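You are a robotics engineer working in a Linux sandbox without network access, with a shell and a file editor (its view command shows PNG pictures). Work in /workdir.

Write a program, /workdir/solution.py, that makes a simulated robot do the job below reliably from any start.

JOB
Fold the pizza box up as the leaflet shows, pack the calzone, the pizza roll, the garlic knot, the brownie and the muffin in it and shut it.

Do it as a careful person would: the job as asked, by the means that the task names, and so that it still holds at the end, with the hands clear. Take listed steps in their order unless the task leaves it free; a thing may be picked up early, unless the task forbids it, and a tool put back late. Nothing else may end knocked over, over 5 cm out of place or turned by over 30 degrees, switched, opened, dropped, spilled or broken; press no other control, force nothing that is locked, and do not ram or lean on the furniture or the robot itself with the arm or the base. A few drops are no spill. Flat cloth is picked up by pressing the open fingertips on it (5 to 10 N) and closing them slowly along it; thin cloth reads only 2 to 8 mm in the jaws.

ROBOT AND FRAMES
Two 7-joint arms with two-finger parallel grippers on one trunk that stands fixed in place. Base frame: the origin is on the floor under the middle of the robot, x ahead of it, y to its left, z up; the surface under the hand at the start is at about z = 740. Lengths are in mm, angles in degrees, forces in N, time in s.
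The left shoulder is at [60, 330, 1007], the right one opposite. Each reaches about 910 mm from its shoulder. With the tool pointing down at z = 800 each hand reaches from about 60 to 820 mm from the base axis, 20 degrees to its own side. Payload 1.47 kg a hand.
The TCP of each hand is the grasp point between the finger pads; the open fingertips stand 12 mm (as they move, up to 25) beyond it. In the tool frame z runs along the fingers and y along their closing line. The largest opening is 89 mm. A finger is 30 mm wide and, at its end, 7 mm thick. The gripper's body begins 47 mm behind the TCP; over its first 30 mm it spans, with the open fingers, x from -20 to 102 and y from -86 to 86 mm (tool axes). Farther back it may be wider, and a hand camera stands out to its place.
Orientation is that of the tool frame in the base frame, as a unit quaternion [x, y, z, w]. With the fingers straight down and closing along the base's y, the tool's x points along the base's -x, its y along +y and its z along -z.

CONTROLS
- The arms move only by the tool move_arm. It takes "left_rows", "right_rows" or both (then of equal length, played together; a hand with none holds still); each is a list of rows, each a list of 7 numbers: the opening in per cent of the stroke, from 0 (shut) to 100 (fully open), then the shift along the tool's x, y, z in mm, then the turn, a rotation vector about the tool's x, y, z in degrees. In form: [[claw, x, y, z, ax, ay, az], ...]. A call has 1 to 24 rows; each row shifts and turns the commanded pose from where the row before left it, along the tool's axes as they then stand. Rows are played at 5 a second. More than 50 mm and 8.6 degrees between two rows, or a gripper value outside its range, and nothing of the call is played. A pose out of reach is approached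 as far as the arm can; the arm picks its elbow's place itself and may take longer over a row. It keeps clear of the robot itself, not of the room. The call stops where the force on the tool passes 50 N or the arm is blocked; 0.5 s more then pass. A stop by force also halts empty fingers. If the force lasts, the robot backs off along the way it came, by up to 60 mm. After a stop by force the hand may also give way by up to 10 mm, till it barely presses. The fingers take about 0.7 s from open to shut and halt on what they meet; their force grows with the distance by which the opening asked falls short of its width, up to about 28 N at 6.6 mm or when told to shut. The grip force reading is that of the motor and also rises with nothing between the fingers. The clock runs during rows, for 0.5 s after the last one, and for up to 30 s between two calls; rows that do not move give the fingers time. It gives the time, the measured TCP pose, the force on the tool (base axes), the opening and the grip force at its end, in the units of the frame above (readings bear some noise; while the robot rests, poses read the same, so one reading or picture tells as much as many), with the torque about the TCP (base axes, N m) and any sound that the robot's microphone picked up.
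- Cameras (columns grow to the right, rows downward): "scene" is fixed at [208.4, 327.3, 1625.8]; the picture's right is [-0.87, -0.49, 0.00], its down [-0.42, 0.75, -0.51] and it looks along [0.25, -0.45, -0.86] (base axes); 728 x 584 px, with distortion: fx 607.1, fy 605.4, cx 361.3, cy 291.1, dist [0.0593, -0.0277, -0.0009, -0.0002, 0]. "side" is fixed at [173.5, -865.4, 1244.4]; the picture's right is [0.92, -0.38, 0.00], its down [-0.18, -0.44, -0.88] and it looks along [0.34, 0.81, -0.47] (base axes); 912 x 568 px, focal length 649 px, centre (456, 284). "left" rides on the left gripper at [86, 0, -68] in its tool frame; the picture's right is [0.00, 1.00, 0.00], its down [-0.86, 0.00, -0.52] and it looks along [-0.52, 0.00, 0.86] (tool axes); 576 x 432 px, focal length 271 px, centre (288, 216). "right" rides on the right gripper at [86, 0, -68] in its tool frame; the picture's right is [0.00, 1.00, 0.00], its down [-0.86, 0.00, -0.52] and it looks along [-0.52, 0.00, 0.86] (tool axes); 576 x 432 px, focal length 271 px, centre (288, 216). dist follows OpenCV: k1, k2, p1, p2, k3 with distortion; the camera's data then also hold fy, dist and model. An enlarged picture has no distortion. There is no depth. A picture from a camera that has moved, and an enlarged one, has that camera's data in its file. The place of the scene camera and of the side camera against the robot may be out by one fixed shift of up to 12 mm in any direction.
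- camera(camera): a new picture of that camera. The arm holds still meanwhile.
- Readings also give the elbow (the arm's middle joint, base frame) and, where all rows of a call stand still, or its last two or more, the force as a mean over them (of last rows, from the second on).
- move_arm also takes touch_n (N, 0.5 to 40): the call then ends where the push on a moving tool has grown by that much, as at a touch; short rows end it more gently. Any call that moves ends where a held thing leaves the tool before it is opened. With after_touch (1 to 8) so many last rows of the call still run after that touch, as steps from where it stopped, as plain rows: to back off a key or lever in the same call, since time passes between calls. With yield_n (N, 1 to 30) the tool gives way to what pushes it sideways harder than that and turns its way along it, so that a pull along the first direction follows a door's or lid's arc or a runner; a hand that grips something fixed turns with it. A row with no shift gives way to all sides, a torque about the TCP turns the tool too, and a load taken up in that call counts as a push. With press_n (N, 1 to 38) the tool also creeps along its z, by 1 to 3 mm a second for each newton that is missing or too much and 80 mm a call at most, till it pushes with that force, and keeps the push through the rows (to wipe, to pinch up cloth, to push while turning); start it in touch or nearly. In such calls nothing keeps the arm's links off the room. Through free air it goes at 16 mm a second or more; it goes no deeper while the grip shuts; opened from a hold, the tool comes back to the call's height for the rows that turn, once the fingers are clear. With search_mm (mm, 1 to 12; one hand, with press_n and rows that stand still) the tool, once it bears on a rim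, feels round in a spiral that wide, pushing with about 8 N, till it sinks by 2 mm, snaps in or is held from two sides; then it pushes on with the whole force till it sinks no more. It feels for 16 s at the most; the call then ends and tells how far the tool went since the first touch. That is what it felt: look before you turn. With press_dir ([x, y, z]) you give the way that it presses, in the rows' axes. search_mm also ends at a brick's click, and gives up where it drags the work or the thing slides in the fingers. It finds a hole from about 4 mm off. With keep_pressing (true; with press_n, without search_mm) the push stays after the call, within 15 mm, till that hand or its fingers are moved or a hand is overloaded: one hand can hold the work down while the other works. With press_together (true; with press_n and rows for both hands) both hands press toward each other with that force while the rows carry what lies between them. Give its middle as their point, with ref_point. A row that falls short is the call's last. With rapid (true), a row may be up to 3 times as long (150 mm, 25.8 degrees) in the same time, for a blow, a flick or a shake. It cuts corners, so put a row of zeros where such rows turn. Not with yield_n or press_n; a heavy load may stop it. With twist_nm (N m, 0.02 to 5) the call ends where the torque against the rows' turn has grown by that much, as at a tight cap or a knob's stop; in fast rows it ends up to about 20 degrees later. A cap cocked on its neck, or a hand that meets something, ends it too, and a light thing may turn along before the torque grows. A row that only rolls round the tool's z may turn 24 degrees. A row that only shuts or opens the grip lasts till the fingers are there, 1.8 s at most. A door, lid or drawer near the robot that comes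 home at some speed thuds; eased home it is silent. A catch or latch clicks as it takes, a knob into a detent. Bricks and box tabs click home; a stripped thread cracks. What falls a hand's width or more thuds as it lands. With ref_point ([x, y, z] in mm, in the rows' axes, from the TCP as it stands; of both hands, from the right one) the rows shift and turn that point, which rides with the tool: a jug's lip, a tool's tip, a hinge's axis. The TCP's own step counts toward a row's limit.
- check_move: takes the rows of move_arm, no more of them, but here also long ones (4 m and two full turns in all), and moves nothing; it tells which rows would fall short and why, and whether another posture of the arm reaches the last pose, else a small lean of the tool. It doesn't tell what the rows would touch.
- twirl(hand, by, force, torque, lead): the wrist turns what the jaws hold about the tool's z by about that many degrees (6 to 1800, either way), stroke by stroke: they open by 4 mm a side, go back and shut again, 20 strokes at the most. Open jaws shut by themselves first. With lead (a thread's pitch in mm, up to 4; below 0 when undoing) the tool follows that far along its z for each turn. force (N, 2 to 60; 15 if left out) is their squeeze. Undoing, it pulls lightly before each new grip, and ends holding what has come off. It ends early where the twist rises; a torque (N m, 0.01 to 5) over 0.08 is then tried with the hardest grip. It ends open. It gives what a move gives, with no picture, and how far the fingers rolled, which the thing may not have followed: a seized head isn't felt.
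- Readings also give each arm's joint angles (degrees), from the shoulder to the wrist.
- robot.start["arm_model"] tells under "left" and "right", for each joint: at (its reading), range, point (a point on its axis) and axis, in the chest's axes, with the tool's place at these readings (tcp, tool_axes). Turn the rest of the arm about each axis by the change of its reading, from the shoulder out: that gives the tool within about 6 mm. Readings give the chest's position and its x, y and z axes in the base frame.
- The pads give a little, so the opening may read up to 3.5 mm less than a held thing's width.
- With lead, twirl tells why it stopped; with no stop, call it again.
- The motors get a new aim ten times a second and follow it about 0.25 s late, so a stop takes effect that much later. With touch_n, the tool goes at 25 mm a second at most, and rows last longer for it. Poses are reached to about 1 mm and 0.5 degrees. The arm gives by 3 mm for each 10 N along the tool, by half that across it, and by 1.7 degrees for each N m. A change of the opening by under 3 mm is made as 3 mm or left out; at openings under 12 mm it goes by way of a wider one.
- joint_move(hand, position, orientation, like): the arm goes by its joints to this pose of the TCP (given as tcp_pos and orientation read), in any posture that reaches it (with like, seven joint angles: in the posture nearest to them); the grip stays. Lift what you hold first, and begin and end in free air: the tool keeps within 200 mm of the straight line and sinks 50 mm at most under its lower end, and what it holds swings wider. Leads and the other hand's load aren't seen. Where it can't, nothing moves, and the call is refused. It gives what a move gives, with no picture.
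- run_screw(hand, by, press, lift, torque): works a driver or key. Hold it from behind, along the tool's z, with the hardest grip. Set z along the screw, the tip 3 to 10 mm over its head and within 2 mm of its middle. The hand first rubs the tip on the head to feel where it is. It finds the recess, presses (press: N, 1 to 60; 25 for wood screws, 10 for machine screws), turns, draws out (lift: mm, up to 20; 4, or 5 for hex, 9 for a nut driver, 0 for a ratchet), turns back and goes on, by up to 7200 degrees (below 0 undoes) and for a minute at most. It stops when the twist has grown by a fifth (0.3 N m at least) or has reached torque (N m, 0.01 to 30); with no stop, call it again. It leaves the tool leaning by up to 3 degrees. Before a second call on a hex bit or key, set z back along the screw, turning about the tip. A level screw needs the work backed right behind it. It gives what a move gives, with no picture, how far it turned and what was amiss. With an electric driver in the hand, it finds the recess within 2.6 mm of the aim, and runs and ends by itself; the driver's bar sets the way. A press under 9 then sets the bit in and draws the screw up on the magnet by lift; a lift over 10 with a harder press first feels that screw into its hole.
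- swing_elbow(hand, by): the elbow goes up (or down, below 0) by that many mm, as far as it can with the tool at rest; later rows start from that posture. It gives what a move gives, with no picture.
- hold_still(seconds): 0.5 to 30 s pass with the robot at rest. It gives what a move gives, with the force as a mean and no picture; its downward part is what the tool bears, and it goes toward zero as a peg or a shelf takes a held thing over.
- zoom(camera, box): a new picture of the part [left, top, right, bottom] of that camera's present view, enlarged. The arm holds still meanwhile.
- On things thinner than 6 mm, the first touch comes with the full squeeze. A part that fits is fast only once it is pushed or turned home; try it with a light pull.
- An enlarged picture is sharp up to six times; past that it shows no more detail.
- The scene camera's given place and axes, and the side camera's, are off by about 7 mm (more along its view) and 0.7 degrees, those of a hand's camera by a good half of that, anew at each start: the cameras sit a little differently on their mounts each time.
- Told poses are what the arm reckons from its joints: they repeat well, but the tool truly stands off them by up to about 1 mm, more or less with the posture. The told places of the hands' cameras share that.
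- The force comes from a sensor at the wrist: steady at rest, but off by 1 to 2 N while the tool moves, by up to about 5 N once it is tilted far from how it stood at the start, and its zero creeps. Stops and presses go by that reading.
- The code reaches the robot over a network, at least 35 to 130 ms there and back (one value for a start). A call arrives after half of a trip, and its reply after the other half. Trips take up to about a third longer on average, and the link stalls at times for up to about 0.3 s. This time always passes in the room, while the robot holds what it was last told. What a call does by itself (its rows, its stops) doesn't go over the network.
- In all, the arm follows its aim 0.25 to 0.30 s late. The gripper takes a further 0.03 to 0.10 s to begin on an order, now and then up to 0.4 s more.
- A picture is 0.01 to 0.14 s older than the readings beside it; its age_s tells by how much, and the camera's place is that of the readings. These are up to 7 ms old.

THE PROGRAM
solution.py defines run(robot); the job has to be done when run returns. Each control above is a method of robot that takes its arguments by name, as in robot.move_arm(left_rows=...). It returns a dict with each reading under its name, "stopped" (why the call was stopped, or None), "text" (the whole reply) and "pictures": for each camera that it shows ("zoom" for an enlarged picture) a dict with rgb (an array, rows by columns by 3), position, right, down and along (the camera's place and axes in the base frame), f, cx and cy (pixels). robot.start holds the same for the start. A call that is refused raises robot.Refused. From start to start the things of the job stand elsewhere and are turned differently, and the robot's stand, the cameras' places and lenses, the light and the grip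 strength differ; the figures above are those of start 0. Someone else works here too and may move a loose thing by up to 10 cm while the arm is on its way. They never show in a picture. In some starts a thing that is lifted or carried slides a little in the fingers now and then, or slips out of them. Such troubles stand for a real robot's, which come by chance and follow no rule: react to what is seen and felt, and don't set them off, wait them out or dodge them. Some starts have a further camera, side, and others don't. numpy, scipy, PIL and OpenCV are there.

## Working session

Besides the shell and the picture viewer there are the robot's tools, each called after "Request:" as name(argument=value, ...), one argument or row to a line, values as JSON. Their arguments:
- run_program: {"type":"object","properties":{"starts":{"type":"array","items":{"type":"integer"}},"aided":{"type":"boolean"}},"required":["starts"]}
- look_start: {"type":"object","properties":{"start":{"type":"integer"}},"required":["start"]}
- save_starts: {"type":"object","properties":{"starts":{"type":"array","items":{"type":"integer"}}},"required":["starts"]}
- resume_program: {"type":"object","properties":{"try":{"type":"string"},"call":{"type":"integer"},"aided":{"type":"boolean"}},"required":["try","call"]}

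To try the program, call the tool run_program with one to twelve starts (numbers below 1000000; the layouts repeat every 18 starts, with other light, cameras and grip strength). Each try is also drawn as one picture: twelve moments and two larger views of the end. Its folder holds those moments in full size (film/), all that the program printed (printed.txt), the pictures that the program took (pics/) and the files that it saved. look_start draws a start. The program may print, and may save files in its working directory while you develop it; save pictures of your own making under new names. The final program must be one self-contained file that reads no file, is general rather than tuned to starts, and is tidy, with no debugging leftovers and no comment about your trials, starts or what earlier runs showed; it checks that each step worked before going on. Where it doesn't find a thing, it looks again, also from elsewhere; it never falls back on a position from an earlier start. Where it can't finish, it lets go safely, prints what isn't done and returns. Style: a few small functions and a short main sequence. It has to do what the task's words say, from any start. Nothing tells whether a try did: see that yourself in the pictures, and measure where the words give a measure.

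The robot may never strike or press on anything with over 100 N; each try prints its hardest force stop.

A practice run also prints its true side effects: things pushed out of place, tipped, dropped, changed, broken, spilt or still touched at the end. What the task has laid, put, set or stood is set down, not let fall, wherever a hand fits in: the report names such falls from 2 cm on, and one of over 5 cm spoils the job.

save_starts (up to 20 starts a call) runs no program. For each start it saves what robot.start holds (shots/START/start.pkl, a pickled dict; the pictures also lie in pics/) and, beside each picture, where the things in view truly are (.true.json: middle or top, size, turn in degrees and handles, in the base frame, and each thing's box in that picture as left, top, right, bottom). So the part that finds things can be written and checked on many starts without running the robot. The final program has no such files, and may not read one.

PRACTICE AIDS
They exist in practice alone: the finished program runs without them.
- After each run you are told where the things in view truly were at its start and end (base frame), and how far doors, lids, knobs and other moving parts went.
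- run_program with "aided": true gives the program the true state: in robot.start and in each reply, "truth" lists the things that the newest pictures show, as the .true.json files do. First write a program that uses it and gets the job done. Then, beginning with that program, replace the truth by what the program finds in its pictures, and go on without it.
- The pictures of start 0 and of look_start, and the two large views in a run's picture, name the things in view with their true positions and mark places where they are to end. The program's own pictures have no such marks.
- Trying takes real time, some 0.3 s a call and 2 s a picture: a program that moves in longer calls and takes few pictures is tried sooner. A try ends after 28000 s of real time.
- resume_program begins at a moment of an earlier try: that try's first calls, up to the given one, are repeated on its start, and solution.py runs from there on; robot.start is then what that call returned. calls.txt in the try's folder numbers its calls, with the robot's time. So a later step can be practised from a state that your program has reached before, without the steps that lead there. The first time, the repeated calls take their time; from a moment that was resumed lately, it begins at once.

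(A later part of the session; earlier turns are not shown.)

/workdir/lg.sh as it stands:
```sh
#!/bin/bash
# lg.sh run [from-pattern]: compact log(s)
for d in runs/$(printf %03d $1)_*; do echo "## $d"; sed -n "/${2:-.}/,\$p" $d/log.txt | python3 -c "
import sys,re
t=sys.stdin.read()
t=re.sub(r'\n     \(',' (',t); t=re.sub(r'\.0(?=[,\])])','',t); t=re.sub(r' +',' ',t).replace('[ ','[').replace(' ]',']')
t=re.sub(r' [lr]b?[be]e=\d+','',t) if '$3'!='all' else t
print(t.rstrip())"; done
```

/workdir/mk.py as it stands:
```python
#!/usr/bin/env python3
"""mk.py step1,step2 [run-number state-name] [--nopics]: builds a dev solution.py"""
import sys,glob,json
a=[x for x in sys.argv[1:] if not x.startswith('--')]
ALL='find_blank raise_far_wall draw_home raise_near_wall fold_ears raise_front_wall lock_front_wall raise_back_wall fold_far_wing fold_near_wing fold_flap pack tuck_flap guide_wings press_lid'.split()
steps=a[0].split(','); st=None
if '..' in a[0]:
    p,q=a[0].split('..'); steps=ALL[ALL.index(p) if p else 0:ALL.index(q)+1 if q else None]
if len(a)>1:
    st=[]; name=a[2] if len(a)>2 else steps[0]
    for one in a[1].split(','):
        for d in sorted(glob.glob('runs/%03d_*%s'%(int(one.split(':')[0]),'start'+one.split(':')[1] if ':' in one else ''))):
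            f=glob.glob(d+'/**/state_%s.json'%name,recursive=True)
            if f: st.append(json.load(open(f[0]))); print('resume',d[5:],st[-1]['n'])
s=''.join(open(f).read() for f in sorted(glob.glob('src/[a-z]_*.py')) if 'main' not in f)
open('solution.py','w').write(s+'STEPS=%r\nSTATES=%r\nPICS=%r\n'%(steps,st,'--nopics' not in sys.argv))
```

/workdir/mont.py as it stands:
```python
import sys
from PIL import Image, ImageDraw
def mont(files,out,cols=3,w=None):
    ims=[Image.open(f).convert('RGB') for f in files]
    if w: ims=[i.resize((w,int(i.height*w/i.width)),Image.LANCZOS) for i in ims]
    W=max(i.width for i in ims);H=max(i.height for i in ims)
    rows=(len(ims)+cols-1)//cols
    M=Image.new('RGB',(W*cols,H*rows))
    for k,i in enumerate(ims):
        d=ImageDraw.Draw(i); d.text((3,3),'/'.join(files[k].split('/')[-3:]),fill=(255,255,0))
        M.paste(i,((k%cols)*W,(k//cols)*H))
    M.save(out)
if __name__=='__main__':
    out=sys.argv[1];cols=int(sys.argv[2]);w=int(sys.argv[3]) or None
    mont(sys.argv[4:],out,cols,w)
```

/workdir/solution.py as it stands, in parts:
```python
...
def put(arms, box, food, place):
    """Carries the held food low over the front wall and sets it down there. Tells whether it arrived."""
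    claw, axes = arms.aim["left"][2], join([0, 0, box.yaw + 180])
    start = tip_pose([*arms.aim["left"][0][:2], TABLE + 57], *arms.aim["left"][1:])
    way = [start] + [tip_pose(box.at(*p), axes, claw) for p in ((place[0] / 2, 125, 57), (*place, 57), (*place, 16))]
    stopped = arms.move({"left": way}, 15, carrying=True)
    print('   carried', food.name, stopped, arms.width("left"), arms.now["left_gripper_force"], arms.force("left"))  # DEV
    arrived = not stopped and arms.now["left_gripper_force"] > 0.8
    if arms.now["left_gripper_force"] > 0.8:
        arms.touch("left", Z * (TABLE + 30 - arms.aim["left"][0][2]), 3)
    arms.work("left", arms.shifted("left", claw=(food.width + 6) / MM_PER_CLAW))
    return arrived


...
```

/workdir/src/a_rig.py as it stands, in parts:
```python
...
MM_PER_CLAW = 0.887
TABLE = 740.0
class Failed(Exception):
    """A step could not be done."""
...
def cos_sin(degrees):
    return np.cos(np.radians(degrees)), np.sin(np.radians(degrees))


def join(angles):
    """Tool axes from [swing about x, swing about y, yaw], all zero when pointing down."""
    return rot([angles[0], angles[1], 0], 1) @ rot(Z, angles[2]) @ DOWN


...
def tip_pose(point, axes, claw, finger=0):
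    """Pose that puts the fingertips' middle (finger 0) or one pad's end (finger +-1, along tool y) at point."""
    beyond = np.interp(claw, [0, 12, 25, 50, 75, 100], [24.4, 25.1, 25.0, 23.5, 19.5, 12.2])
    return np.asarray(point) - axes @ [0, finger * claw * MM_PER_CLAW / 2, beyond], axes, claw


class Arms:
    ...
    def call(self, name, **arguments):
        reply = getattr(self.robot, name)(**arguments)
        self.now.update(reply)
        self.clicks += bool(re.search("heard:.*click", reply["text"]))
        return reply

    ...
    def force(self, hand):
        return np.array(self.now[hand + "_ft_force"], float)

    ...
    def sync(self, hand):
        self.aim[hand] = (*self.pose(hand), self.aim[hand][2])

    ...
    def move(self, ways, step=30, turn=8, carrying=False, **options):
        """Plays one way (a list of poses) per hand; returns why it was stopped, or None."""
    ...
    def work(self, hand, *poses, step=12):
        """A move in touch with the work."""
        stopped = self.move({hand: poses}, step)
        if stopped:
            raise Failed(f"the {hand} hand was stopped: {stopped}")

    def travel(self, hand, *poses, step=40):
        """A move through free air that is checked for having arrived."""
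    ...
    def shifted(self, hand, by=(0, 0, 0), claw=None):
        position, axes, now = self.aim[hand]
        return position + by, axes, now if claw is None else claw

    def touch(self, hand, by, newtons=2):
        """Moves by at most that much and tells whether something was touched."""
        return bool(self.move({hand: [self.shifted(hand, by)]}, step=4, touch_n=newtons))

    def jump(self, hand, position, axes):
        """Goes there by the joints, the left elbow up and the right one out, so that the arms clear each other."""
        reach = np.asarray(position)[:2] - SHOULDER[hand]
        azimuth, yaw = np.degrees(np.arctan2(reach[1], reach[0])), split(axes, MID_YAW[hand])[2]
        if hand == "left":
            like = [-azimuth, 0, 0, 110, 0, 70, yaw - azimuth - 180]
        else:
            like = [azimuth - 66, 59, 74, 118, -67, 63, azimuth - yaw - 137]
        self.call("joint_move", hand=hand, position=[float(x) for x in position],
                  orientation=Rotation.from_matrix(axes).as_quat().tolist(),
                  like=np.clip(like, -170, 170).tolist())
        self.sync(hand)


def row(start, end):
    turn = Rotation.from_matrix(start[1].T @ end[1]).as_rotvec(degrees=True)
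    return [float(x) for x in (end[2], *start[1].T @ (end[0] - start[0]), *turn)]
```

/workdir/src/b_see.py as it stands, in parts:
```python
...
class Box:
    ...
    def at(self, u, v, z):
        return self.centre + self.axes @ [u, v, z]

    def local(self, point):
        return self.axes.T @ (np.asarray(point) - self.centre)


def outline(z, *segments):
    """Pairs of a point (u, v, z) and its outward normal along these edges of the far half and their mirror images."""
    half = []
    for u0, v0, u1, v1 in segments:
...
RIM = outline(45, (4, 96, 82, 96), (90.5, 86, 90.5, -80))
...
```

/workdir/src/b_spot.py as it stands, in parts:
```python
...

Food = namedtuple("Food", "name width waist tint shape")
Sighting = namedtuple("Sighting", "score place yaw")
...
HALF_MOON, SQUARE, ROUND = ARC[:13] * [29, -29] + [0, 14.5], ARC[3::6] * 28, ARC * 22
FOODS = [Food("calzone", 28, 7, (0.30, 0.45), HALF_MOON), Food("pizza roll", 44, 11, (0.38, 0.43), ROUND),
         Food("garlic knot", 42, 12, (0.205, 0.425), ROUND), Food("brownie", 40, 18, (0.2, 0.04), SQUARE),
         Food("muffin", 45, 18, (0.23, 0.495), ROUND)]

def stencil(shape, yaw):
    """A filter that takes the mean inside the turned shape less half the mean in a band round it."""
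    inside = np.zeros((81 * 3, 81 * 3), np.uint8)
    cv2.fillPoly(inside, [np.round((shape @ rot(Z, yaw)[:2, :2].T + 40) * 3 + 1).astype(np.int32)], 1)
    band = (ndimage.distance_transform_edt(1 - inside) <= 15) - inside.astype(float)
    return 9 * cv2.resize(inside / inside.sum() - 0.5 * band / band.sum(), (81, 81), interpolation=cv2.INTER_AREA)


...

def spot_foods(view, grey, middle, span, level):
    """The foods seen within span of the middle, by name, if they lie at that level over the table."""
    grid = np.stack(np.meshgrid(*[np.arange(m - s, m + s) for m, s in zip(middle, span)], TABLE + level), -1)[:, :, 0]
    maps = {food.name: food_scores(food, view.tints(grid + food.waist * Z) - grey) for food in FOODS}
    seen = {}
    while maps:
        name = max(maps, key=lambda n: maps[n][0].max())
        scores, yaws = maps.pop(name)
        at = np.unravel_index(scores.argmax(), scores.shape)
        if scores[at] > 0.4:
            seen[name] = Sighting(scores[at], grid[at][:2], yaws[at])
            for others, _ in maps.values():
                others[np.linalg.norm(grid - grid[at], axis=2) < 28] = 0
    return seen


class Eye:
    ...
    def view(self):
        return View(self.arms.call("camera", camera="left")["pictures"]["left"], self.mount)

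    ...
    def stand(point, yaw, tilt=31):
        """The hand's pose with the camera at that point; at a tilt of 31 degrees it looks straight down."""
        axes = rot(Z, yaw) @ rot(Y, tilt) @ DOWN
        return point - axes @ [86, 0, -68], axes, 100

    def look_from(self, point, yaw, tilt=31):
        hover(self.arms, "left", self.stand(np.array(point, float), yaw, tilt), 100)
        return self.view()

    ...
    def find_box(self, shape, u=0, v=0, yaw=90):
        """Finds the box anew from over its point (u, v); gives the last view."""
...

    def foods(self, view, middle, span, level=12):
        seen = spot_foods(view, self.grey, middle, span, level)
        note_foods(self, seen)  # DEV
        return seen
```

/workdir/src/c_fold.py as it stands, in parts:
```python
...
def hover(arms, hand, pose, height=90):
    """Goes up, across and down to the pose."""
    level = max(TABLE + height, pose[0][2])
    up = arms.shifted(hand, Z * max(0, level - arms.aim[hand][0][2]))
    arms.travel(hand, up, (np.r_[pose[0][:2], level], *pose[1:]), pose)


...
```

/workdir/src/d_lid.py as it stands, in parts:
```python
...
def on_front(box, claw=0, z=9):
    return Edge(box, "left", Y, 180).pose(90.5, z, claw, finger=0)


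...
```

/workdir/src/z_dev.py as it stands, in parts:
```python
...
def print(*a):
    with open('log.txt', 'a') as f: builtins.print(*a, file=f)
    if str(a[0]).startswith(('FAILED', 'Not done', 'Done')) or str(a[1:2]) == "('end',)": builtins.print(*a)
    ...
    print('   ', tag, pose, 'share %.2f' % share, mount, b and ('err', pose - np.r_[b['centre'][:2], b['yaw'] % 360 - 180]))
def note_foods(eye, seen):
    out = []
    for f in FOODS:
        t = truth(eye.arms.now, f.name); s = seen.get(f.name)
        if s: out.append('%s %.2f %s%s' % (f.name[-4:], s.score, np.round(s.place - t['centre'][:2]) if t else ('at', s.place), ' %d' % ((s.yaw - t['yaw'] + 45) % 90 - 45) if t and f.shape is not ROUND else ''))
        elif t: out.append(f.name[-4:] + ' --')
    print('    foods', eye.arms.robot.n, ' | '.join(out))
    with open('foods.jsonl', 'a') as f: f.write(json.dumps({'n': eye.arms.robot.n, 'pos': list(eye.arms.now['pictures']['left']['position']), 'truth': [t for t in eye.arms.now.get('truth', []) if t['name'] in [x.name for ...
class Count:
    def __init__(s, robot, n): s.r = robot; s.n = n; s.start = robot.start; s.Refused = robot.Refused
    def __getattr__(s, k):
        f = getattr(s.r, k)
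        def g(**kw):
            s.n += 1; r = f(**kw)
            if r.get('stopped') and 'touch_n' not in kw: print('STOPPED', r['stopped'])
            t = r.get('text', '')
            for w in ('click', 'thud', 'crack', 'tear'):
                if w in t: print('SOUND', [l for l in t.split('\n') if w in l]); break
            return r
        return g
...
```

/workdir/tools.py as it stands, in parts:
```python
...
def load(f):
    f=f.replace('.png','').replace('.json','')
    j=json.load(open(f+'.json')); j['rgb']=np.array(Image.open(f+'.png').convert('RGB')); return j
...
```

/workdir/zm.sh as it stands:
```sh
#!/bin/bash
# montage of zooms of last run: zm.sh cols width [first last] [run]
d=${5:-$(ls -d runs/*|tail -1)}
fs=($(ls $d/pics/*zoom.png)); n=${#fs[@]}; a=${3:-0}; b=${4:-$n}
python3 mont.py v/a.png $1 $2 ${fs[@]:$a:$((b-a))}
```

```bash
cd /workdir; cat src_045/e_food.py; grep -h "gap\|grip\|carri" runs/03[6-9]*/printed.txt runs/04[0-5]*/printed.txt | cut -c1-150 | head -70
```

```text
# ---------------------------------------------------------------- packing

FOODS = {"calzone": (28, (0, 0)), "pizza roll": (44, (-42, -42)), "garlic knot": (42, (42, -42)), "brownie": (40, (-42, 42)), "muffin": (45, (42, 42))}


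def grip_gently(arms, width):
    """Shuts the left hand a little further each time until it feels the food."""
    for gap in np.arange(width - 1, width - 14, -1.5):
        arms.work("left", *[arms.shifted("left", claw=mm / MM_PER_CLAW) for mm in (gap + 4, gap + 4)])
        arms.work("left", arms.shifted("left", claw=gap / MM_PER_CLAW))
        print('   gap', gap, arms.width("left"), arms.now["left_gripper_force"])  # DEV
        if arms.now["left_gripper_force"] > 2.2:
            return True
    return False


def pack(arms, box):
    box = Box(SPOT, SPOT_YAW)
    arms.work("left", on_front(box, 30))
    rise(arms, "left", 120)
    arms.travel("left", ([400, 150, 950], join([0, 0, 180]), 70))
    r = arms.robot.camera(camera='left')
    for name, (width, spot) in FOODS.items():
        t = truth(r, name) or truth(arms.robot.camera(camera='scene'), name)
        axes = join([0, 0, t['yaw'] + 270])
        hover(arms, "left", tip_pose([*t['centre'][:2], 756], axes, (width + 14) / MM_PER_CLAW), 85)
        grip_gently(arms, width)
        claw, axes = arms.aim["left"][2], join([0, 0, box.yaw + 180])
        way = [arms.shifted("left", 36 * Z), tip_pose(box.at(spot[0] / 2, 115, 56), axes, claw), tip_pose(box.at(*spot, 56), axes, claw), tip_pose(box.at(*spot, 7.3), axes, claw)]
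        print(name, arms.move({"left": way}, 15, carrying=True), arms.width("left"), arms.now["left_gripper_force"], arms.force("left"))
        arms.work("left", arms.shifted("left", claw=(width + 6) / MM_PER_CLAW))
        rise(arms, "left", 85)
    snap(arms, 'left', None)
grip p [-114.4 -257.5  129.3] e [-0.6  0.3 -0.2] F [-0.6  0.5  0.4] w 2.9 O [-0.1 -0.5  0.8]
grip p [  -0.1 -298.   162.1] e [-0.1  1.2  0.3] F [-0.4  0.4  0.3] w 2.9 O [-0.3  0.3  1.1]
   gap 27.0 27.9 2.7
   gap 43.0 43.5 0.3
   gap 41.5 42.0 0.7
   gap 40.0 40.9 1.0
   gap 38.5 38.4 2.9
   gap 41.0 42.0 0.1
   gap 39.5 42.0 4.1
   gap 39.0 39.5 0.7
   gap 37.5 38.0 1.1
   gap 36.0 36.9 1.6
   gap 34.5 35.1 1.7
   gap 33.0 33.2 3.2
   gap 44.0 44.5 0.3
   gap 42.5 42.8 1.3
   gap 41.0 41.2 1.6
   gap 39.5 39.5 2.4
```

```bash
cd /workdir; cat > src/y_exp.py <<'E'


def exp(arms, eye):
    arms.work("left", on_front(eye.box, 30))
    eye.look_from([430, 240, 1040], 90)
    T = {t['name']: t for t in arms.now['truth']}
    def read(tag, n):
        out = ['%.1f/%.1f' % (arms.width('left'), arms.now['left_gripper_force'])]
        t0 = arms.now['clock']
        for _ in range(n):
            arms.call('hold_still', seconds=0.5)
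            out.append('%.1f/%.1f' % (arms.width('left'), arms.now['left_gripper_force']))
        print('  ', tag, ' '.join(out), 'dt %.2f' % ((arms.now['clock'] - t0) / max(n, 1)))
    def claw(*mm):
        t0 = arms.now['clock']
        r = arms.call('move_arm', left_rows=[[m / MM_PER_CLAW, 0, 0, 0, 0, 0, 0] for m in mm])
        arms.aim['left'] = (*arms.aim['left'][:2], mm[-1] / MM_PER_CLAW)
        return '%s (%.2fs)' % (mm, arms.now['clock'] - t0)
    for name, width, seqs in (('garlic knot', 42, [(41,), (46, 40), (46, 39), (46, 38), (46, 36), (33,)]),
                              ('pizza roll', 44, [(41,), (38,), (35,), (48, 38), (48, 36)]),
                              ('muffin', 45, [(39,), (50, 40.5), (40, 39.5, 39, 38.5, 38), (37.5, 37, 36.5, 36)]),
                              ('brownie', 40, [(34,), (45, 36), (45, 32)])):
        t = T[name]; print(name)
        hover(arms, 'left', tip_pose([*t['centre'][:2], 757], join([0, 0, t['yaw'] + 270]), (width + 14) / MM_PER_CLAW), 85)
        for seq in seqs:
            read(claw(*seq), 4)
        read(claw(width + 14), 0)
    print(arms.now['text'])
E
./mk.py exp 63 end
```

```text
resume 063_start22 201
```

Request:
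resume_program(
  try="063_start22",
  call=201,
  aided=true,
)

```text
start 22: the program ran to its end; ended at 466 s after 102 calls; force stops 0; side effects: none; picture: runs/065_start22/film.png
truly, at the start (base frame, mm): pizza box middle [351.0, -175.0, 741.0], turned -179.0 degrees; calzone middle [315.0, 192.0, 764.0], turned -89.0 degrees; pizza box inside top [351.0, -176.0, 743.0], turned -179.0 degrees; pizza roll middle [417.0, 196.0, 763.0], turned -89.0 degrees; garlic knot middle [519.0, 197.0, 763.0], turned -89.0 degrees; brownie middle [367.0, 123.0, 763.0], turned -89.0 degrees; muffin middle [469.0, 125.0, 766.0], turned -89.0 degrees; pizza box left front ear middle [459.0, -54.0, 741.0], turned to -0.0 degrees (shut 90.0, open 0.0); pizza box left side middle [462.0, -172.0, 741.0], turned to 0.0 degrees (shut 90.0, open 0.0); pizza box front wall middle [349.0, -59.0, 741.0], turned to -0.0 degrees (shut 90.0, open 0.0); pizza box wall top middle [348.0, -34.0, 741.0], turned to 0.0 degrees (shut 90.0, open 0.0); pizza box inner wall middle [348.0, -9.0, 741.0], turned to 0.0 degrees (shut 90.0, open 0.0); pizza box right front ear middle [238.0, -59.0, 741.0], turned to -0.0 degrees (shut 90.0, open 0.0); bread board middle [417.0, 160.0, 746.0], turned -89.0 degrees; pizza box left back ear middle [464.0, -287.0, 741.0], turned to 0.0 degrees (shut 90.0, open 0.0); pizza box right side middle [240.0, -177.0, 741.0], turned to 0.0 degrees (shut 90.0, open 0.0)
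truly, at the end (base frame, mm): pizza box middle [445.0, -105.0, 741.0], turned -164.0 degrees; calzone middle [315.0, 192.0, 764.0], turned -89.0 degrees; pizza box inside top [446.0, -107.0, 743.0], turned -164.0 degrees; pizza roll middle [418.0, 196.0, 763.0], turned -89.0 degrees; garlic knot middle [519.0, 197.0, 763.0], turned -89.0 degrees; brownie middle [367.0, 123.0, 763.0], turned -89.0 degrees; muffin middle [469.0, 125.0, 766.0], turned -89.0 degrees; bread board middle [418.0, 160.0, 746.0], turned -89.0 degrees; pizza box lid flap middle [526.0, -385.0, 858.0], turned to 65.4 degrees (shut 90.0, open 0.0); pizza box wall top middle [420.0, -18.0, 785.0], turned to 83.5 degrees (shut 90.0, open 0.0); pizza box inner wall middle [421.0, -22.0, 764.0], turned to 95.5 degrees (shut 90.0, open 0.0); pizza box lid middle [504.0, -310.0, 799.0], turned to 6.2 degrees (shut 90.0, open 0.0); pizza box right lid wing middle [414.0, -332.0, 813.0], turned to 59.9 degrees (shut 90.0, open 0.0); pizza box left lid wing middle [592.0, -280.0, 813.0], turned to 60.4 degrees (shut 90.0, open 0.0); pizza box back wall middle [477.0, -215.0, 749.0], turned to 21.6 degrees (shut 90.0, open 0.0); pizza box right side middle [360.0, -130.0, 763.0], turned to 88.8 degrees (shut 90.0, open 0.0)
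truly, parts that move: pizza box left front ear turns from 90 (shut) to 0 (open) degrees: -0 at the start, -0 to 89.5 on the way, 89.5 at the end; pizza box left side turns from 90 (shut) to 0 (open) degrees: 0 at the start, 0 to 88.7 on the way, 88.7 at the end; pizza box front wall turns from 90 (shut) to 0 (open) degrees: -0 at the start, -0 to 89.5 on the way, 89.4 at the end; pizza box wall top turns from 90 (shut) to 0 (open) degrees: 0 at the start, 0 to 85.4 on the way, 83.5 at the end; pizza box inner wall turns from 90 (shut) to 0 (open) degrees: 0 at the start, 0 to 95.5 on the way, 95.5 at the end; pizza box right front ear turns from 90 (shut) to 0 (open) degrees: -0 at the start, -0 to -0 on the way, -0 at the end; pizza box left back ear turns from 90 (shut) to 0 (open) degrees: 0 at the start, 0 to 80.8 on the way, 80.8 at the end; pizza box right side turns from 90 (shut) to 0 (open) degrees: 0 at the start, 0 to 88.8 on the way, 88.8 at the end
== end call 303 t 466.2
```

```bash
cd /workdir; ./lg.sh 65 | cut -c1-220
```

```text
## runs/065_start22
state 201 [445, -105, 16]
== exp call 201 t 338.0
garlic knot
 (41,) (1.00s) 42.0/1.4 42.0/0.7 42.0/1.0 42.0/0.4 42.0/1.3 dt 1.10
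 (46, 40) (1.50s) 42.0/3.3 42.0/3.3 42.0/3.7 42.0/3.2 42.0/3.5 dt 1.07
 (46, 39) (1.50s) 42.0/4.8 42.0/5.5 42.0/5.0 42.0/4.5 42.0/5.3 dt 1.10
 (46, 38) (1.40s) 42.0/7.8 42.0/8.4 42.0/7.9 42.0/7.0 42.0/8.0 dt 1.10
 (46, 36) (2.00s) 42.0/11.2 42.0/11.7 42.0/11.3 42.0/12.2 42.0/11.5 dt 1.10
 (33,) (0.80s) 42.0/18.9 42.0/19.2 42.0/19.1 42.0/19.2 42.0/19.0 dt 1.10
 (56,) (1.00s) 56.4/0.0 dt 0.00
pizza roll
 (41,) (1.20s) 40.8/1.6 40.8/0.8 40.8/1.8 40.8/1.3 40.8/1.2 dt 1.10
STOPPED stopped in row 1 (left hand): the held thing left the tool; the commanded pose is now the measured one
 (38,) (1.30s) 40.8/5.7 38.9/2.6 38.9/1.9 38.9/2.5 38.9/2.4 dt 1.10
 (35,) (1.00s) 37.2/3.6 37.2/3.8 37.2/3.6 37.2/4.5 37.2/4.4 dt 1.10
 (48, 38) (1.70s) 37.6/15.6 39.1/6.2 39.6/2.8 39.6/1.9 39.6/1.8 dt 1.10
 (48, 36) (1.90s) 37.6/4.2 37.6/3.6 37.6/3.7 37.6/3.9 37.6/3.7 dt 1.10
 (58,) (1.30s) 58.0/0.0 dt 0.00
muffin
 (39,) (2.10s) 40.4/2.6 40.8/3.6 40.8/2.5 40.4/1.9 40.4/1.7 dt 1.07
STOPPED stopped in row 2 (left hand): the held thing left the tool; the commanded pose is now the measured one
 (50, 40.5) (2.10s) 42.4/2.8 41.2/0.9 41.2/1.1 41.2/1.3 41.2/1.2 dt 1.10
 (40, 39.5, 39, 38.5, 38) (1.60s) 39.6/2.4 39.6/2.0 39.6/2.3 39.6/1.9 39.6/2.6 dt 1.10
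 (37.5, 37, 36.5, 36) (1.50s) 38.4/3.7 38.4/3.7 38.4/3.6 38.4/2.9 38.4/3.3 dt 1.08
 (59,) (1.10s) 58.8/0.1 dt 0.00
brownie
 (34,) (1.30s) 35.2/3.3 35.2/3.2 35.2/2.7 35.2/3.1 35.2/2.6 dt 1.10
 (45, 36) (1.50s) 36.8/2.0 36.8/1.7 36.8/1.7 36.8/1.6 36.8/1.2 dt 1.10
 (45, 32) (1.40s) 34.0/4.3 34.0/4.0 34.0/3.9 34.0/4.1 34.0/4.2 dt 1.10
 (54,) (1.00s) 53.5/0.0 dt 0.00
clock: 466.2
left_tcp_pos: [366.7, 122.7, 777.4]
left_orientation: [1, 0.009, -0.001, -0.004]
left_ft_force: [0, -0.1, 0.1]
left_mean force: [-0.03, -0.25, 0.25]
left_ft_torque: [0.01, -0.01, 0]
left_gripper_width: 53.5
left_gripper_force: 0.0
left_joint angles: [109.7, 14.9, -71.8, 148.1, 28.2, 30.6, 14.8]
left_elbow: [75.9, 227, 1286]
right_tcp_pos: [512.2, -339.1, 963]
right_orientation: [0.981, 0.138, 0.02, 0.138]
right_ft_force: [0.4, -0.4, 0.5]
right_mean force: [0.39, -0.26, 0.43]
right_ft_torque: [0.05, 0.07, 0]
right_gripper_width: 26.8
right_gripper_force: 0.0
right_joint angles: [-77.2, 52.4, 106.7, 119.9, -63.5, 91.9, 30.7]
right_elbow: [158, -536.1, 1198]
left joints allow a turn about the tool's z of: [200, -190]
chest position: [0, -0.1, 1007.1]
chest axes: [[1, 0, 0], [0, 1, 0], [0, 0, 1]]
 after ([445, -105, 741], -164, 0) lf=65 wt=84 iw=96 lid=6 rlw=60 llw=60 bw=22 rs=89
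== end call 303 t 466.2
```

```bash
cd /workdir; ls runs/064*/pics | grep left.png | head -30 | tr '\n' ' '; d=runs/064_start22/pics; fs=($(ls $d/*left.png)); echo; echo ${#fs[@]}; grep camera runs/064*/calls.txt | awk '$1>200' | head -12
```

```text
246_left.png 248_left.png 251_left.png 263_left.png 266_left.png 268_left.png 282_left.png 300_left.png 302_left.png 304_left.png 322_left.png 325_left.png 327_left.png 346_left.png 360_left.png 374_left.png 377_left.png 379_left.png 398_left.png 400_left.png 402_left.png 424_left.png 426_left.png 428_left.png 453_left.png 455_left.png 457_left.png 459_left.png 484_left.png 502_left.png 
35
201 338.0 s camera
204 341.6 s camera
206 347.8 s camera
208 354.8 s camera
220 371.2 s camera
222 377.1 s camera
224 385.0 s camera
237 408.0 s camera
254 429.4 s camera
256 435.6 s camera
258 442.4 s camera
275 465.0 s camera
```

```bash
cd /workdir; d=runs/064_start22/pics; python3 mont.py v/a.png 3 576 $d/{246,248,251,282,346,360}_left.png
```

```text
(no output)
```

View /workdir/v/a.png

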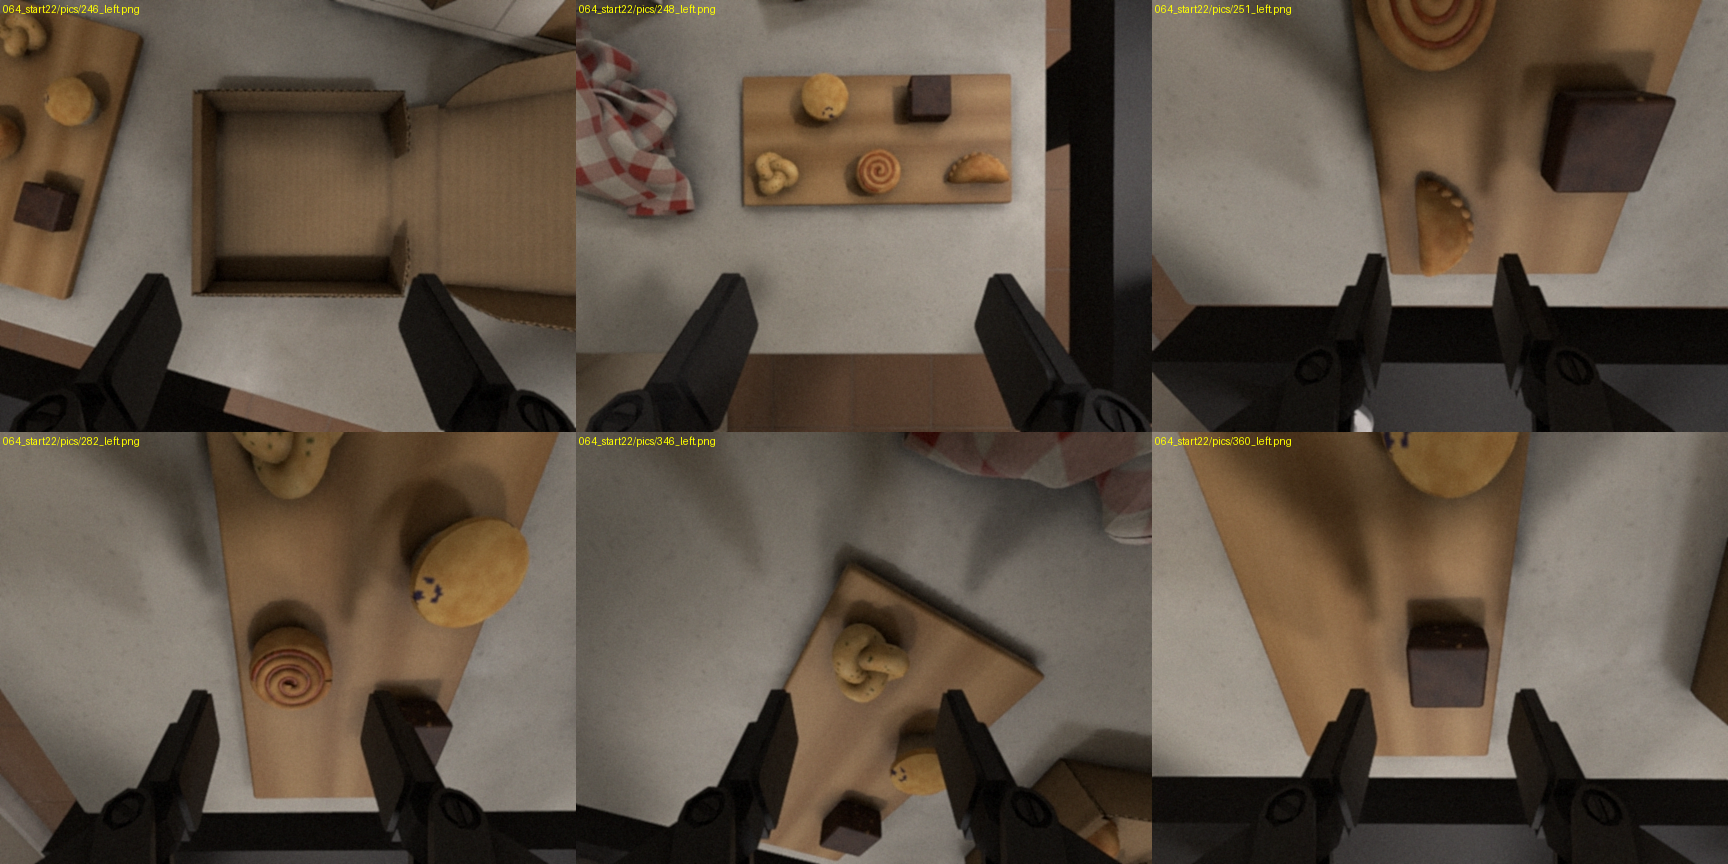

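```bash
cd /workdir; ls runs/049_start25 runs/049_start25/pics | head -30; python3 - <<'E'
import pickle
for s in (25,29):
    V=pickle.load(open('/workdir/runs/048_start%d/views.pkl'%s,'rb'))
    print(type(V),len(V))
    for v in (V if isinstance(V,list) else V.values()):
        try:
            T=v.get('truth') if isinstance(v,dict) else v[-1]
            p=(v['pictures']['left'] if 'pictures' in v else v.get('pic',v)) if isinstance(v,dict) else v[0]
            print(s,p.get('position') if isinstance(p,dict) else None,[t['centre'] for t in T if t['name']=='muffin'])
        except Exception as e: print(e,type(v), v.keys() if isinstance(v,dict) else len(v))
E
```

```text
runs/049_start25:
calls.txt
film
film.png
log.txt
pics
printed.txt
solution.py
state_draw_home.json
state_find_blank.json
state_fold_ears.json
state_raise_far_wall.json
state_raise_front_wall.json
state_raise_near_wall.json
state_roll_front_wall.json

runs/049_start25/pics:
000_left.json
000_left.png
000_right.json
000_right.png
000_scene.json
000_scene.png
000_side.json
000_side.png
005_left.json
005_left.png
009_left.json
009_left.png
012_left.json
<class 'list'> 9
25 [ 430.7 -110.4 1090.9] [[481.0, 144.0, 766.0]]
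25 [ 430.5 -121.  1060.9] [[481.0, 144.0, 766.0]]
25 [ 359.7  -59.7 1060.8] [[481.0, 144.0, 766.0]]
25 [ 430.4   90.1 1011. ] [[481.0, 144.0, 766.0]]
25 [ 429.8  170.2 1011.5] [[481.0, 144.0, 766.0]]
25 [ 430.1  250.9 1010.9] [[481.0, 144.0, 766.0]]
25 [ 350.2  170.5 1011.5] [[481.0, 144.0, 766.0]]
25 [ 509.8  170.1 1011.4] [[481.0, 144.0, 766.0]]
25 [428.9 170.1 921.3] [[537.0, 151.0, 766.0]]
<class 'list'> 9
29 [ 430.7 -109.8 1090.8] [[469.0, 167.0, 766.0]]
29 [ 430.6 -120.4 1061.5] [[469.0, 167.0, 766.0]]
29 [ 359.9  -60.4 1060.8] [[469.0, 167.0, 766.0]]
29 [ 430.4   89.9 1011. ] [[469.0, 167.0, 766.0]]
29 [ 429.2  169.5 1011.6] [[469.0, 167.0, 766.0]]
29 [ 429.2  250.1 1011.3] [[469.0, 167.0, 766.0]]
29 [ 349.6  169.2 1010.9] [[469.0, 167.0, 766.0]]
29 [ 509.5  170.4 1011. ] [[469.0, 167.0, 766.0]]
29 [430.  169.3 921.4] [[489.0, 191.0, 766.0]]
```

```bash
cd /workdir; rm src/y_exp.py; cat > src/e_food.py <<'E'


# ---------------------------------------------------------------- packing

PLACES = [(0, 0), (-47, -42), (47, -42), (-47, 38), (47, 38), (0, 45), (0, -48), (-50, 0), (50, 0)]


def look_for_food(eye, foods):
    """Looks over the board and the table round the box, from one place after another, for the first of the foods."""
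    for point in ([430, 200, 1040], [430, 100, 1080], [350, 200, 1020], [510, 200, 1020]):
        seen = eye.foods(eye.look_from(point, 90), foods, (440, 130), (190, 210))
        seen = {name: s for name, s in seen.items() if eye.box.clearance(s.place) > 8}
        if foods[0].name in seen and seen[foods[0].name].score > 0.55:
            return seen
    return {}


def look_in_box(eye, foods):
    """The places (u, v) of those of the foods that are in the box, by name."""
    seen = eye.foods(eye.find_box(RIM, -20, 10, 180), foods, eye.box.centre[:2], (100, 100), 3)
    return {name: eye.box.local([*s.place, TABLE])[:2] for name, s in seen.items()
            if eye.box.clearance(s.place) < -15}


def grip_axes(box, food, seen):
    """Tool axes that suit the food's shape and leave the fingers room beside its neighbours and the box."""
    def room(yaw):
        fingers = [place + way * (food.width / 2 + 14) * np.array(cos_sin(yaw + 90)) for way in (1, -1)]
        others = [s.place for name, s in seen.items() if name != food.name]
        return min(23, *map(box.clearance, fingers), *[np.linalg.norm(f - o) - 22 for f in fingers for o in others])

    _, place, yaw = seen[food.name]
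    every = 30 if food.shape is ROUND else 90 if food.shape is SQUARE else 180
    yaws = sorted(np.arange((yaw - 90) % every + 90, 270, every), key=lambda y: abs(y - 185))
    return join([0, 0, max(yaws, key=room)])


def holds_food(arms):
    return arms.now["left_gripper_force"] > 2.4


def pick(arms, eye, food, seen, look_again):
    """Takes hold of the food with about 4 N, unless it is no longer there. Tells whether that worked."""
    place, claw = seen[food.name].place, (food.width + 17) / MM_PER_CLAW
    hover(arms, "left", tip_pose([*place, TABLE + 50], grip_axes(eye.box, food, seen), claw), 85)
    if look_again and not eye.foods(eye.view(), [food], place, (40, 40), within=10):
        return False
    arms.touch("left", -52 * Z, 3)
    print('   floor', arms.aim["left"][0][2] - TABLE, arms.force("left"))  # DEV
    if arms.aim["left"][0][2] > TABLE + 40:
        return False
    arms.work("left", arms.shifted("left", 6 * Z))
    for gap in (food.gap, food.gap - 3.5, food.gap - 7):
        arms.work("left", *[arms.shifted("left", claw=gap / MM_PER_CLAW)] * 3)
        print('   gap', gap, arms.width("left"), arms.now["left_gripper_force"])  # DEV
        if holds_food(arms):
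            return True
    return False


def put(arms, box, place):
    """Carries the held food low over the front wall and sets it down there. Tells whether it arrived."""
    (position, held, claw), axes = arms.aim["left"], join([0, 0, box.yaw + 180])
    way = [tip_pose([*position[:2], TABLE + (50 if box.clearance(position[:2]) > 50 else 58)], held, claw)]
    way += [tip_pose(box.at(place[0], v, z), axes, claw)
            for v, z in ((160, way[0][0][2] - TABLE - 24), (135, 58), (46, 58), (max(place[1], 30), 36),
                         (place[1], 36), (place[1], 15))]
    stopped = arms.move({"left": way}, 20, carrying=True)
    print('   carried', stopped, arms.width("left"), arms.now["left_gripper_force"], arms.force("left"))  # DEV
    if not holds_food(arms):
        return False
    arms.touch("left", Z * (TABLE + 30 - arms.aim["left"][0][2]), 3)
    return not stopped


def pack(arms, eye):
    arms.work("left", on_front(eye.box, 30))
    packed = look_in_box(eye, [])
    for index, food in enumerate(FOODS):
        for attempt in range(7):
            seen = look_for_food(eye, FOODS[index:])
            place = max(PLACES, key=lambda p: min([58] + [np.hypot(*(p - q)) for q in packed.values()]))
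            held = food.name in seen and pick(arms, eye, food, seen, attempt % 3 < 2)
            if held and put(arms, eye.box, place):
                packed[food.name] = np.array(place)
            arms.work("left", arms.shifted("left", claw=max(arms.aim["left"][2], (food.width + 6) / MM_PER_CLAW)))
            if food.name not in packed and (held or not seen):
                packed.update(look_in_box(eye, FOODS[:index + 1]))
            if food.name in packed:
                break
        else:
            raise Failed(f"the {food.name} is not in the box")
    look_in_box(eye, FOODS)
E
python3 - <<'E'
s=open('src/b_spot.py').read()
s=s.replace('"name width waist tint shape"','"name width gap waist tint shape"')
a=s.index('FOODS = ['); b=s.index('def stencil')
s=s[:a]+'''FOODS = [Food("calzone", 28, 25, 7, (0.30, 0.45), HALF_MOON),
         Food("pizza roll", 44, 34.5, 11, (0.38, 0.43), ROUND),
         Food("garlic knot", 42, 39.3, 12, (0.205, 0.425), ROUND),
         Food("brownie", 40, 31.5, 18, (0.2, 0.04), SQUARE),
         Food("muffin", 45, 34.5, 18, (0.23, 0.495), ROUND)]


'''+s[b:]
s=s.replace('def spot_foods(view, grey, middle, span, level):','def spot_foods(view, grey, foods, middle, span, level):').replace('- grey) for food in FOODS}','- grey) for food in foods}')
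s=s.replace('''    def foods(self, view, middle, span, level=12):
        seen = spot_foods(view, self.grey, middle, span, level)
        note_foods(self, seen)  # DEV
        return seen''','''    def foods(self, view, foods, middle, span, level=12, within=np.inf):
        seen = spot_foods(view, self.grey, foods, middle, span, level)
        note_foods(self, seen, foods, view, middle, span, level)  # DEV
        return {name: s for name, s in seen.items() if np.linalg.norm(s.place - middle) < within}''')
s=s.replace('''        hover(self.arms, "left", self.stand(np.array(point, float), yaw, tilt), 100)
''','''        stand = self.stand(np.array(point, float), yaw, tilt)
        hover(self.arms, "left", stand, 100)
        if abs(self.arms.now["left_joint angles"][2]) > 60:
            print('   rejump', self.arms.now["left_joint angles"])  # DEV
            self.arms.jump("left", *stand[:2])
''')
open('src/b_spot.py','w').write(s)
s=open('src/b_see.py').read()
s=s.replace('''        return self.axes.T @ (np.asarray(point) - self.centre)
''','''        return self.axes.T @ (np.asarray(point) - self.centre)

    def clearance(self, place):
        """How far the place (x, y) lies outside the walls."""
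        return np.max(np.abs(self.local([*place, TABLE])[:2]) - [91, 96])
''')
open('src/b_see.py','w').write(s)
s=open('src/z_dev.py').read()
s=s.replace('def note_foods(eye, seen):','def note_foods(eye, seen, foods, view, middle, span, level):').replace('''    for f in FOODS:
        t = truth''','''    for f in foods:
        t = truth''')
a=s.index("    with open('foods.jsonl'"); b=s.index('class Count')
s=s[:a]+'''    keep('foods', eye, view, foods=[f.name for f in foods], middle=middle, span=span, level=level)
def keep(tag, eye, view, **more):
    import pickle
    pickle.dump(dict(picture=view.picture, mount=eye.mount, grey=eye.grey, box=np.r_[eye.box.centre[:2], eye.box.yaw], truth=eye.arms.now.get('truth', []), **more), open('%s_%03d.pkl' % (tag, eye.arms.robot.n), 'wb'))
'''+s[b:]
open('src/z_dev.py','w').write(s)
s=open('src/a_rig.py').read()
s=s.replace('''        self.call("joint_move", hand=hand, position=[float(x) for x in position],
                  orientation=Rotation.from_matrix(axes).as_quat().tolist(),
                  like=np.clip(like, -170, 170).tolist())
        self.sync(hand)
''','''        try:
            self.call("joint_move", hand=hand, position=[float(x) for x in position],
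                      orientation=Rotation.from_matrix(axes).as_quat().tolist(),
                      like=np.clip(like, -170, 170).tolist())
            self.sync(hand)
        except self.robot.Refused:
            print('   jump refused', hand, position)  # DEV
            self.travel(hand, (np.array(position, float), axes, self.aim[hand][2]))
''')
open('src/a_rig.py','w').write(s)
E
./mk.py pack..press_lid 63 end
```

```text
resume 063_start22 201
```

Request:
resume_program(
  try="063_start22",
  call=201,
  aided=true,
)

```text
start 22: the program ran to its end; ended at 557 s after 108 calls; force stops 0; side effects: pizza box lid is still touched; picture: runs/066_start22/film.png
truly, at the start (base frame, mm): pizza box middle [351.0, -175.0, 741.0], turned -179.0 degrees; calzone middle [315.0, 192.0, 764.0], turned -89.0 degrees; pizza box inside top [351.0, -176.0, 743.0], turned -179.0 degrees; pizza roll middle [417.0, 196.0, 763.0], turned -89.0 degrees; garlic knot middle [519.0, 197.0, 763.0], turned -89.0 degrees; brownie middle [367.0, 123.0, 763.0], turned -89.0 degrees; muffin middle [469.0, 125.0, 766.0], turned -89.0 degrees; pizza box left front ear middle [459.0, -54.0, 741.0], turned to -0.0 degrees (shut 90.0, open 0.0); pizza box left side middle [462.0, -172.0, 741.0], turned to 0.0 degrees (shut 90.0, open 0.0); pizza box front wall middle [349.0, -59.0, 741.0], turned to -0.0 degrees (shut 90.0, open 0.0); pizza box wall top middle [348.0, -34.0, 741.0], turned to 0.0 degrees (shut 90.0, open 0.0); pizza box inner wall middle [348.0, -9.0, 741.0], turned to 0.0 degrees (shut 90.0, open 0.0); pizza box right front ear middle [238.0, -59.0, 741.0], turned to -0.0 degrees (shut 90.0, open 0.0); bread board middle [417.0, 160.0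, 746.0], turned -89.0 degrees; pizza box left back ear middle [464.0, -287.0, 741.0], turned to 0.0 degrees (shut 90.0, open 0.0); pizza box right side middle [240.0, -177.0, 741.0], turned to 0.0 degrees (shut 90.0, open 0.0)
truly, at the end (base frame, mm): pizza box middle [529.0, -63.0, 741.0], turned 153.0 degrees; calzone middle [522.0, -63.0, 755.0], turned -117.0 degrees; pizza box inside top [529.0, -64.0, 743.0], turned 153.0 degrees; pizza roll middle [461.0, -81.0, 754.0], turned -117.0 degrees; garlic knot middle [547.0, -125.0, 754.0], turned -118.0 degrees; brownie middle [501.0, -7.0, 754.0], turned -119.0 degrees; muffin middle [586.0, -53.0, 757.0], turned -118.0 degrees; pizza box right lid wing middle [420.0, -55.0, 827.0], turned to 9.0 degrees (shut 90.0, open 0.0); pizza box left lid wing middle [599.0, -148.0, 828.0], turned to 7.2 degrees (shut 90.0, open 0.0); pizza box lid flap middle [545.0, -32.0, 866.0], turned to 88.4 degrees (shut 90.0, open 0.0); pizza box lid middle [507.0, -105.0, 828.0], turned to 91.9 degrees (shut 90.0, open 0.0); pizza box right side middle [450.0, -21.0, 763.0], turned to 88.5 degrees (shut 90.0, open 0.0); pizza box right back ear middle [429.0, -115.0, 764.0], turned to 85.7 degrees (shut 90.0, open 0.0); pizza box left back ear middle [545.0, -174.0, 763.0], turned to 86.3 degrees (shut 90.0, open 0.0); pizza box left side middle [609.0, -104.0, 763.0], turned to 89.2 degrees (shut 90.0, open 0.0); pizza box wall top middle [571.0, 18.0, 785.0], turned to 81.5 degrees (shut 90.0, open 0.0)
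truly, parts that move: pizza box left front ear turns from 90 (shut) to 0 (open) degrees: -0 at the start, -0 to 89.5 on the way, 89.5 at the end; pizza box left side turns from 90 (shut) to 0 (open) degrees: 0 at the start, 0 to 92 on the way, 89.2 at the end; pizza box front wall turns from 90 (shut) to 0 (open) degrees: -0 at the start, -0 to 89.6 on the way, 89.4 at the end; pizza box wall top turns from 90 (shut) to 0 (open) degrees: 0 at the start, 0 to 85.4 on the way, 81.5 at the end; pizza box inner wall turns from 90 (shut) to 0 (open) degrees: 0 at the start, 0 to 97.4 on the way, 97.4 at the end; pizza box right front ear turns from 90 (shut) to 0 (open) degrees: -0 at the start, -0 to -0 on the way, -0 at the end; pizza box left back ear turns from 90 (shut) to 0 (open) degrees: 0 at the start, 0 to 88.7 on the way, 86.3 at the end; pizza box right side turns from 90 (shut) to 0 (open) degrees: 0 at the start, 0 to 92 on the way, 88.5 at the end
== end call 309 t 556.8
```

```bash
cd /workdir; ./lg.sh 66 | cut -c1-200; ./zm.sh 5 320
```

```text
## runs/066_start22
state 201 [445, -105, 16]
== pack call 201 t 338.0
 find [445.4 -108.9 15.6] share 0.65 ('err', array([0.4, -3.9, -0.4]))
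 foods 204 
 rejump [80.3, -60.3, -72.6, 141.2, -31.8, 58.1, -58.2]
 foods 207 zone 0.85 [3. -2.] -1 | roll 0.79 [2. 0.] | knot 0.76 [0. -2.] | wnie 0.82 [0. 0.] -1 | ffin 0.77 [-1. -1.]
 foods 209 zone 0.77 [2. -2.] -1
 floor 35.799999999999955 [-0.7 0.6 2.4]
 gap 25 27.1 5.2
 carried None 27.1 5.1 [0.1 -0.3 0.3]
 foods 217 roll 0.82 [2. 0.] | knot 0.76 [-1. -2.] | wnie 0.82 [0. 1.] -1 | ffin 0.77 [-1. -1.]
 foods 219 roll 0.50 [9. 1.]
 floor 32.799999999999955 [0.1 0.6 2.]
 gap 34.5 36.8 4.7
 carried None 36.8 4.1 [0. 0.2 -0.1]
 foods 228 knot 0.76 [-1. -2.] | wnie 0.84 [0. 1.] -1 | ffin 0.79 [-1. 0.]
 foods 230 knot 0.66 [1. -1.]
 floor 33.39999999999998 [-0.1 0.1 1.]
 gap 39.3 42.0 4.7
 carried None 42.0 3.9 [-0.2 0. 0.7]
 foods 239 wnie 0.83 [0. 0.] -1 | ffin 0.77 [-1. 0.]
 foods 241 wnie 0.64 [-2. 0.] -1
 floor 34.60000000000002 [-0.1 -0.5 1.]
 gap 31.5 33.6 4.3
 carried None 33.6 5.2 [-0.1 -0.2 -0.4]
 foods 249 ffin 0.78 [-1. -1.]
 foods 251 ffin 0.83 [0. 0.]
 floor 32.39999999999998 [-0.2 0.3 0.7]
 gap 34.5 36.8 4.8
 carried None 36.8 5.4 [-0.1 -0.2 0.2]
 find [445.4 -109. 15.8] share 0.64 ('err', array([0.4, -4. , -0.2]))
 foods 259 zone 0.88 [0. -2.] -1 | roll 0.62 [4. 1.] | knot 0.78 [-2. -0.] | wnie 0.91 [0. -1.] 0 | ffin 0.86 [-1. -2.]
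 after ([445, -105, 741], -164, 0) lf=65 rs=89 lid=6 wt=84 rlw=60 llw=60 iw=96 fw=89
== tuck_flap call 260 t 467.7
astride p [0.4 -281.6 114.2] e [0.4 -0.1 0.3] F [-0.2 -0.1 0.1] w 80.4 O [0.4 -0.7 0.1]
lifted p [1.2 -100. 226.8] e [1.2 -0.3 1.4] F [0.1 -0.9 0.] w 70.0 O [0.4 0.1 0.1]
poised p [0.2 -142.7 239.8] e [0.2 -0.5 1.1] F [-0.1 -0.6 0.3] w 40.4 O [-1. 1. 1.]
pinched p [1.3 -126. 213.2] e [1.3 0.2 3.] F [1.2 -0.9 4.] w 12.8 O [0.4 0.8 -0.2]
hinge p [-0.1 11.5 175.9] e [-0.1 -0. 1.7] F [-0.4 -0.5 1.7] w 13.2 O [0.1 -0.1 -0.2] ([441, -75, 741], 177, 0) lf=152 lid=65 rlw=57 llw=57 wt=82 iw=97 fw=89 rs=89 ls=89
 after ([441, -76, 741], 177, 0) lf=152 lid=66 rlw=57 llw=57 wt=82 iw=97 fw=89 rs=89 ls=89
== guide_wings call 276 t 500.6
holds p [-110.3 -17.7 157.3] e [0.3 -1.2 1.2] F [1.8 -2.8 1.4] w 32.9 O [-1.1 1.5 0.7] ([441, -75, 741], 177, 0) lf=152 rlw=57 lid=66 llw=57 rs=89 wt=82 iw=97 fw=89
free p [-111.5 -17.3 155.7] e [-1. -0.7 -0.4] F [-0. -1.2 -0.3] w 31.9 O [0.5 -0.2 0.5] ([441, -76, 741], 176, 0) lf=89 rlw=57 lid=70 rs=89 llw=57 wt=82 iw=97 fw=89
beside p [144.9 -11.7 142.5] e [-0.1 -0.3 0.6] F [0. -0.2 0.3] w 0.0 O [-0.1 -0.8 -0.4] ([441, -76, 741], 176, 0) rlw=57 llw=57 lf=89 lid=69 ls=89 rs=89 wt=82
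in p [116. -17.8 145.4] e [14.9 -6.3 3.5] F [24.7 -0.7 0.1] w 0.0 O [-27.2 3. 12.2] ([441, -78, 743], 176, 1) llw=67 rlw=67 lf=89 lid=70 ls=92 rs=92 wt=82
arc p [122.1 2.2 114.8] e [21. -8.8 8.8] F [30.7 -3.2 4.2] w 0.0 O [-34.1 0. 21.8] ([442, -77, 741], 177, 0) rlw=54 llw=54 ls=92 rs=92 lf=89 lid=86 wt=82
STOPPED stopped in row 5 (left hand): the held thing left the tool; the commanded pose is now the measured one
arc p [115. 17.4 93.9] e [14. -1.6 18.7] F [14.1 -3.2 26.7] w 0.0 O [-10.5 -0.1 9.2] ([432, -66, 741], 176, 0) rlw=17 llw=19 rs=92 ls=92 lid=98 lf=88 wt=82 iw=97
out p [121.6 18.7 91.3] e [3.5 -0.3 16.1] F [-4. -8. 29.4] w 0.0 O [1.9 -1.7 4.5] ([432, -65, 742], 176, 0) rlw=16 llw=18 rs=92 ls=92 lid=98 lf=88 wt=82
STOPPED stopped in row 1 (left hand): the held thing left the tool; the commanded pose is now the measured one
free p [-100.3 12.6 130.2] e [-0.1 -0.4 0.2] F [-0.4 -1.1 -0.4] w 35.2 O [0. -0.3 0.1] ([431, -65, 741], 176, 0) rlw=34 rs=92 lf=88 lid=94 llw=34 wt=82 iw=97 fw=89
 after ([431, -65, 741], 176, 0) rlw=34 rs=92 lf=88 lid=94 llw=34 wt=82 iw=97 fw=89
== press_lid call 298 t 529.8
press p [2.7 48.5 98.] e [2.7 -1.5 13.6] F [-3.7 4.5 21.2] w 0.0 O [-0.1 -0.1 0.1] ([532, -66, 741], 152, 0) rlw=-5 rs=90 lid=107 llw=-5 lf=88 wt=82 iw=97 fw=89
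press p [4.4 45.1 95.8] e [4.4 -4.9 27.4] F [-9.8 8.6 44.4] w 0.0 O [-0.1 -0.3 0.3] ([532, -66, 741], 152, 0) rlw=-7 rs=90 lid=107 llw=-8 lf=88 wt=82 iw=97 bw=57
free p [-0.6 50.2 151.2] e [-0.6 0.2 1.2] F [0.3 -0.6 0.] w 0.0 O [0. -0.3 0.3] ([529, -63, 741], 153, 0) rlw=9 llw=7 lf=88 lid=92 rs=88 ls=89 wt=82
free p [-0.5 50. 150.8] e [-0.5 0. 0.8] F [0.3 -0.5 0.3] w 0.0 O [-0.1 -0.2 0.2] ([529, -63, 741], 153, 0) rlw=9 llw=7 lf=88 lid=92 rs=88 ls=89 wt=82
 after ([529, -63, 741], 153, 0) rlw=9 llw=7 lf=88 lid=92 rs=88 ls=89 wt=82
== end call 309 t 556.8
```

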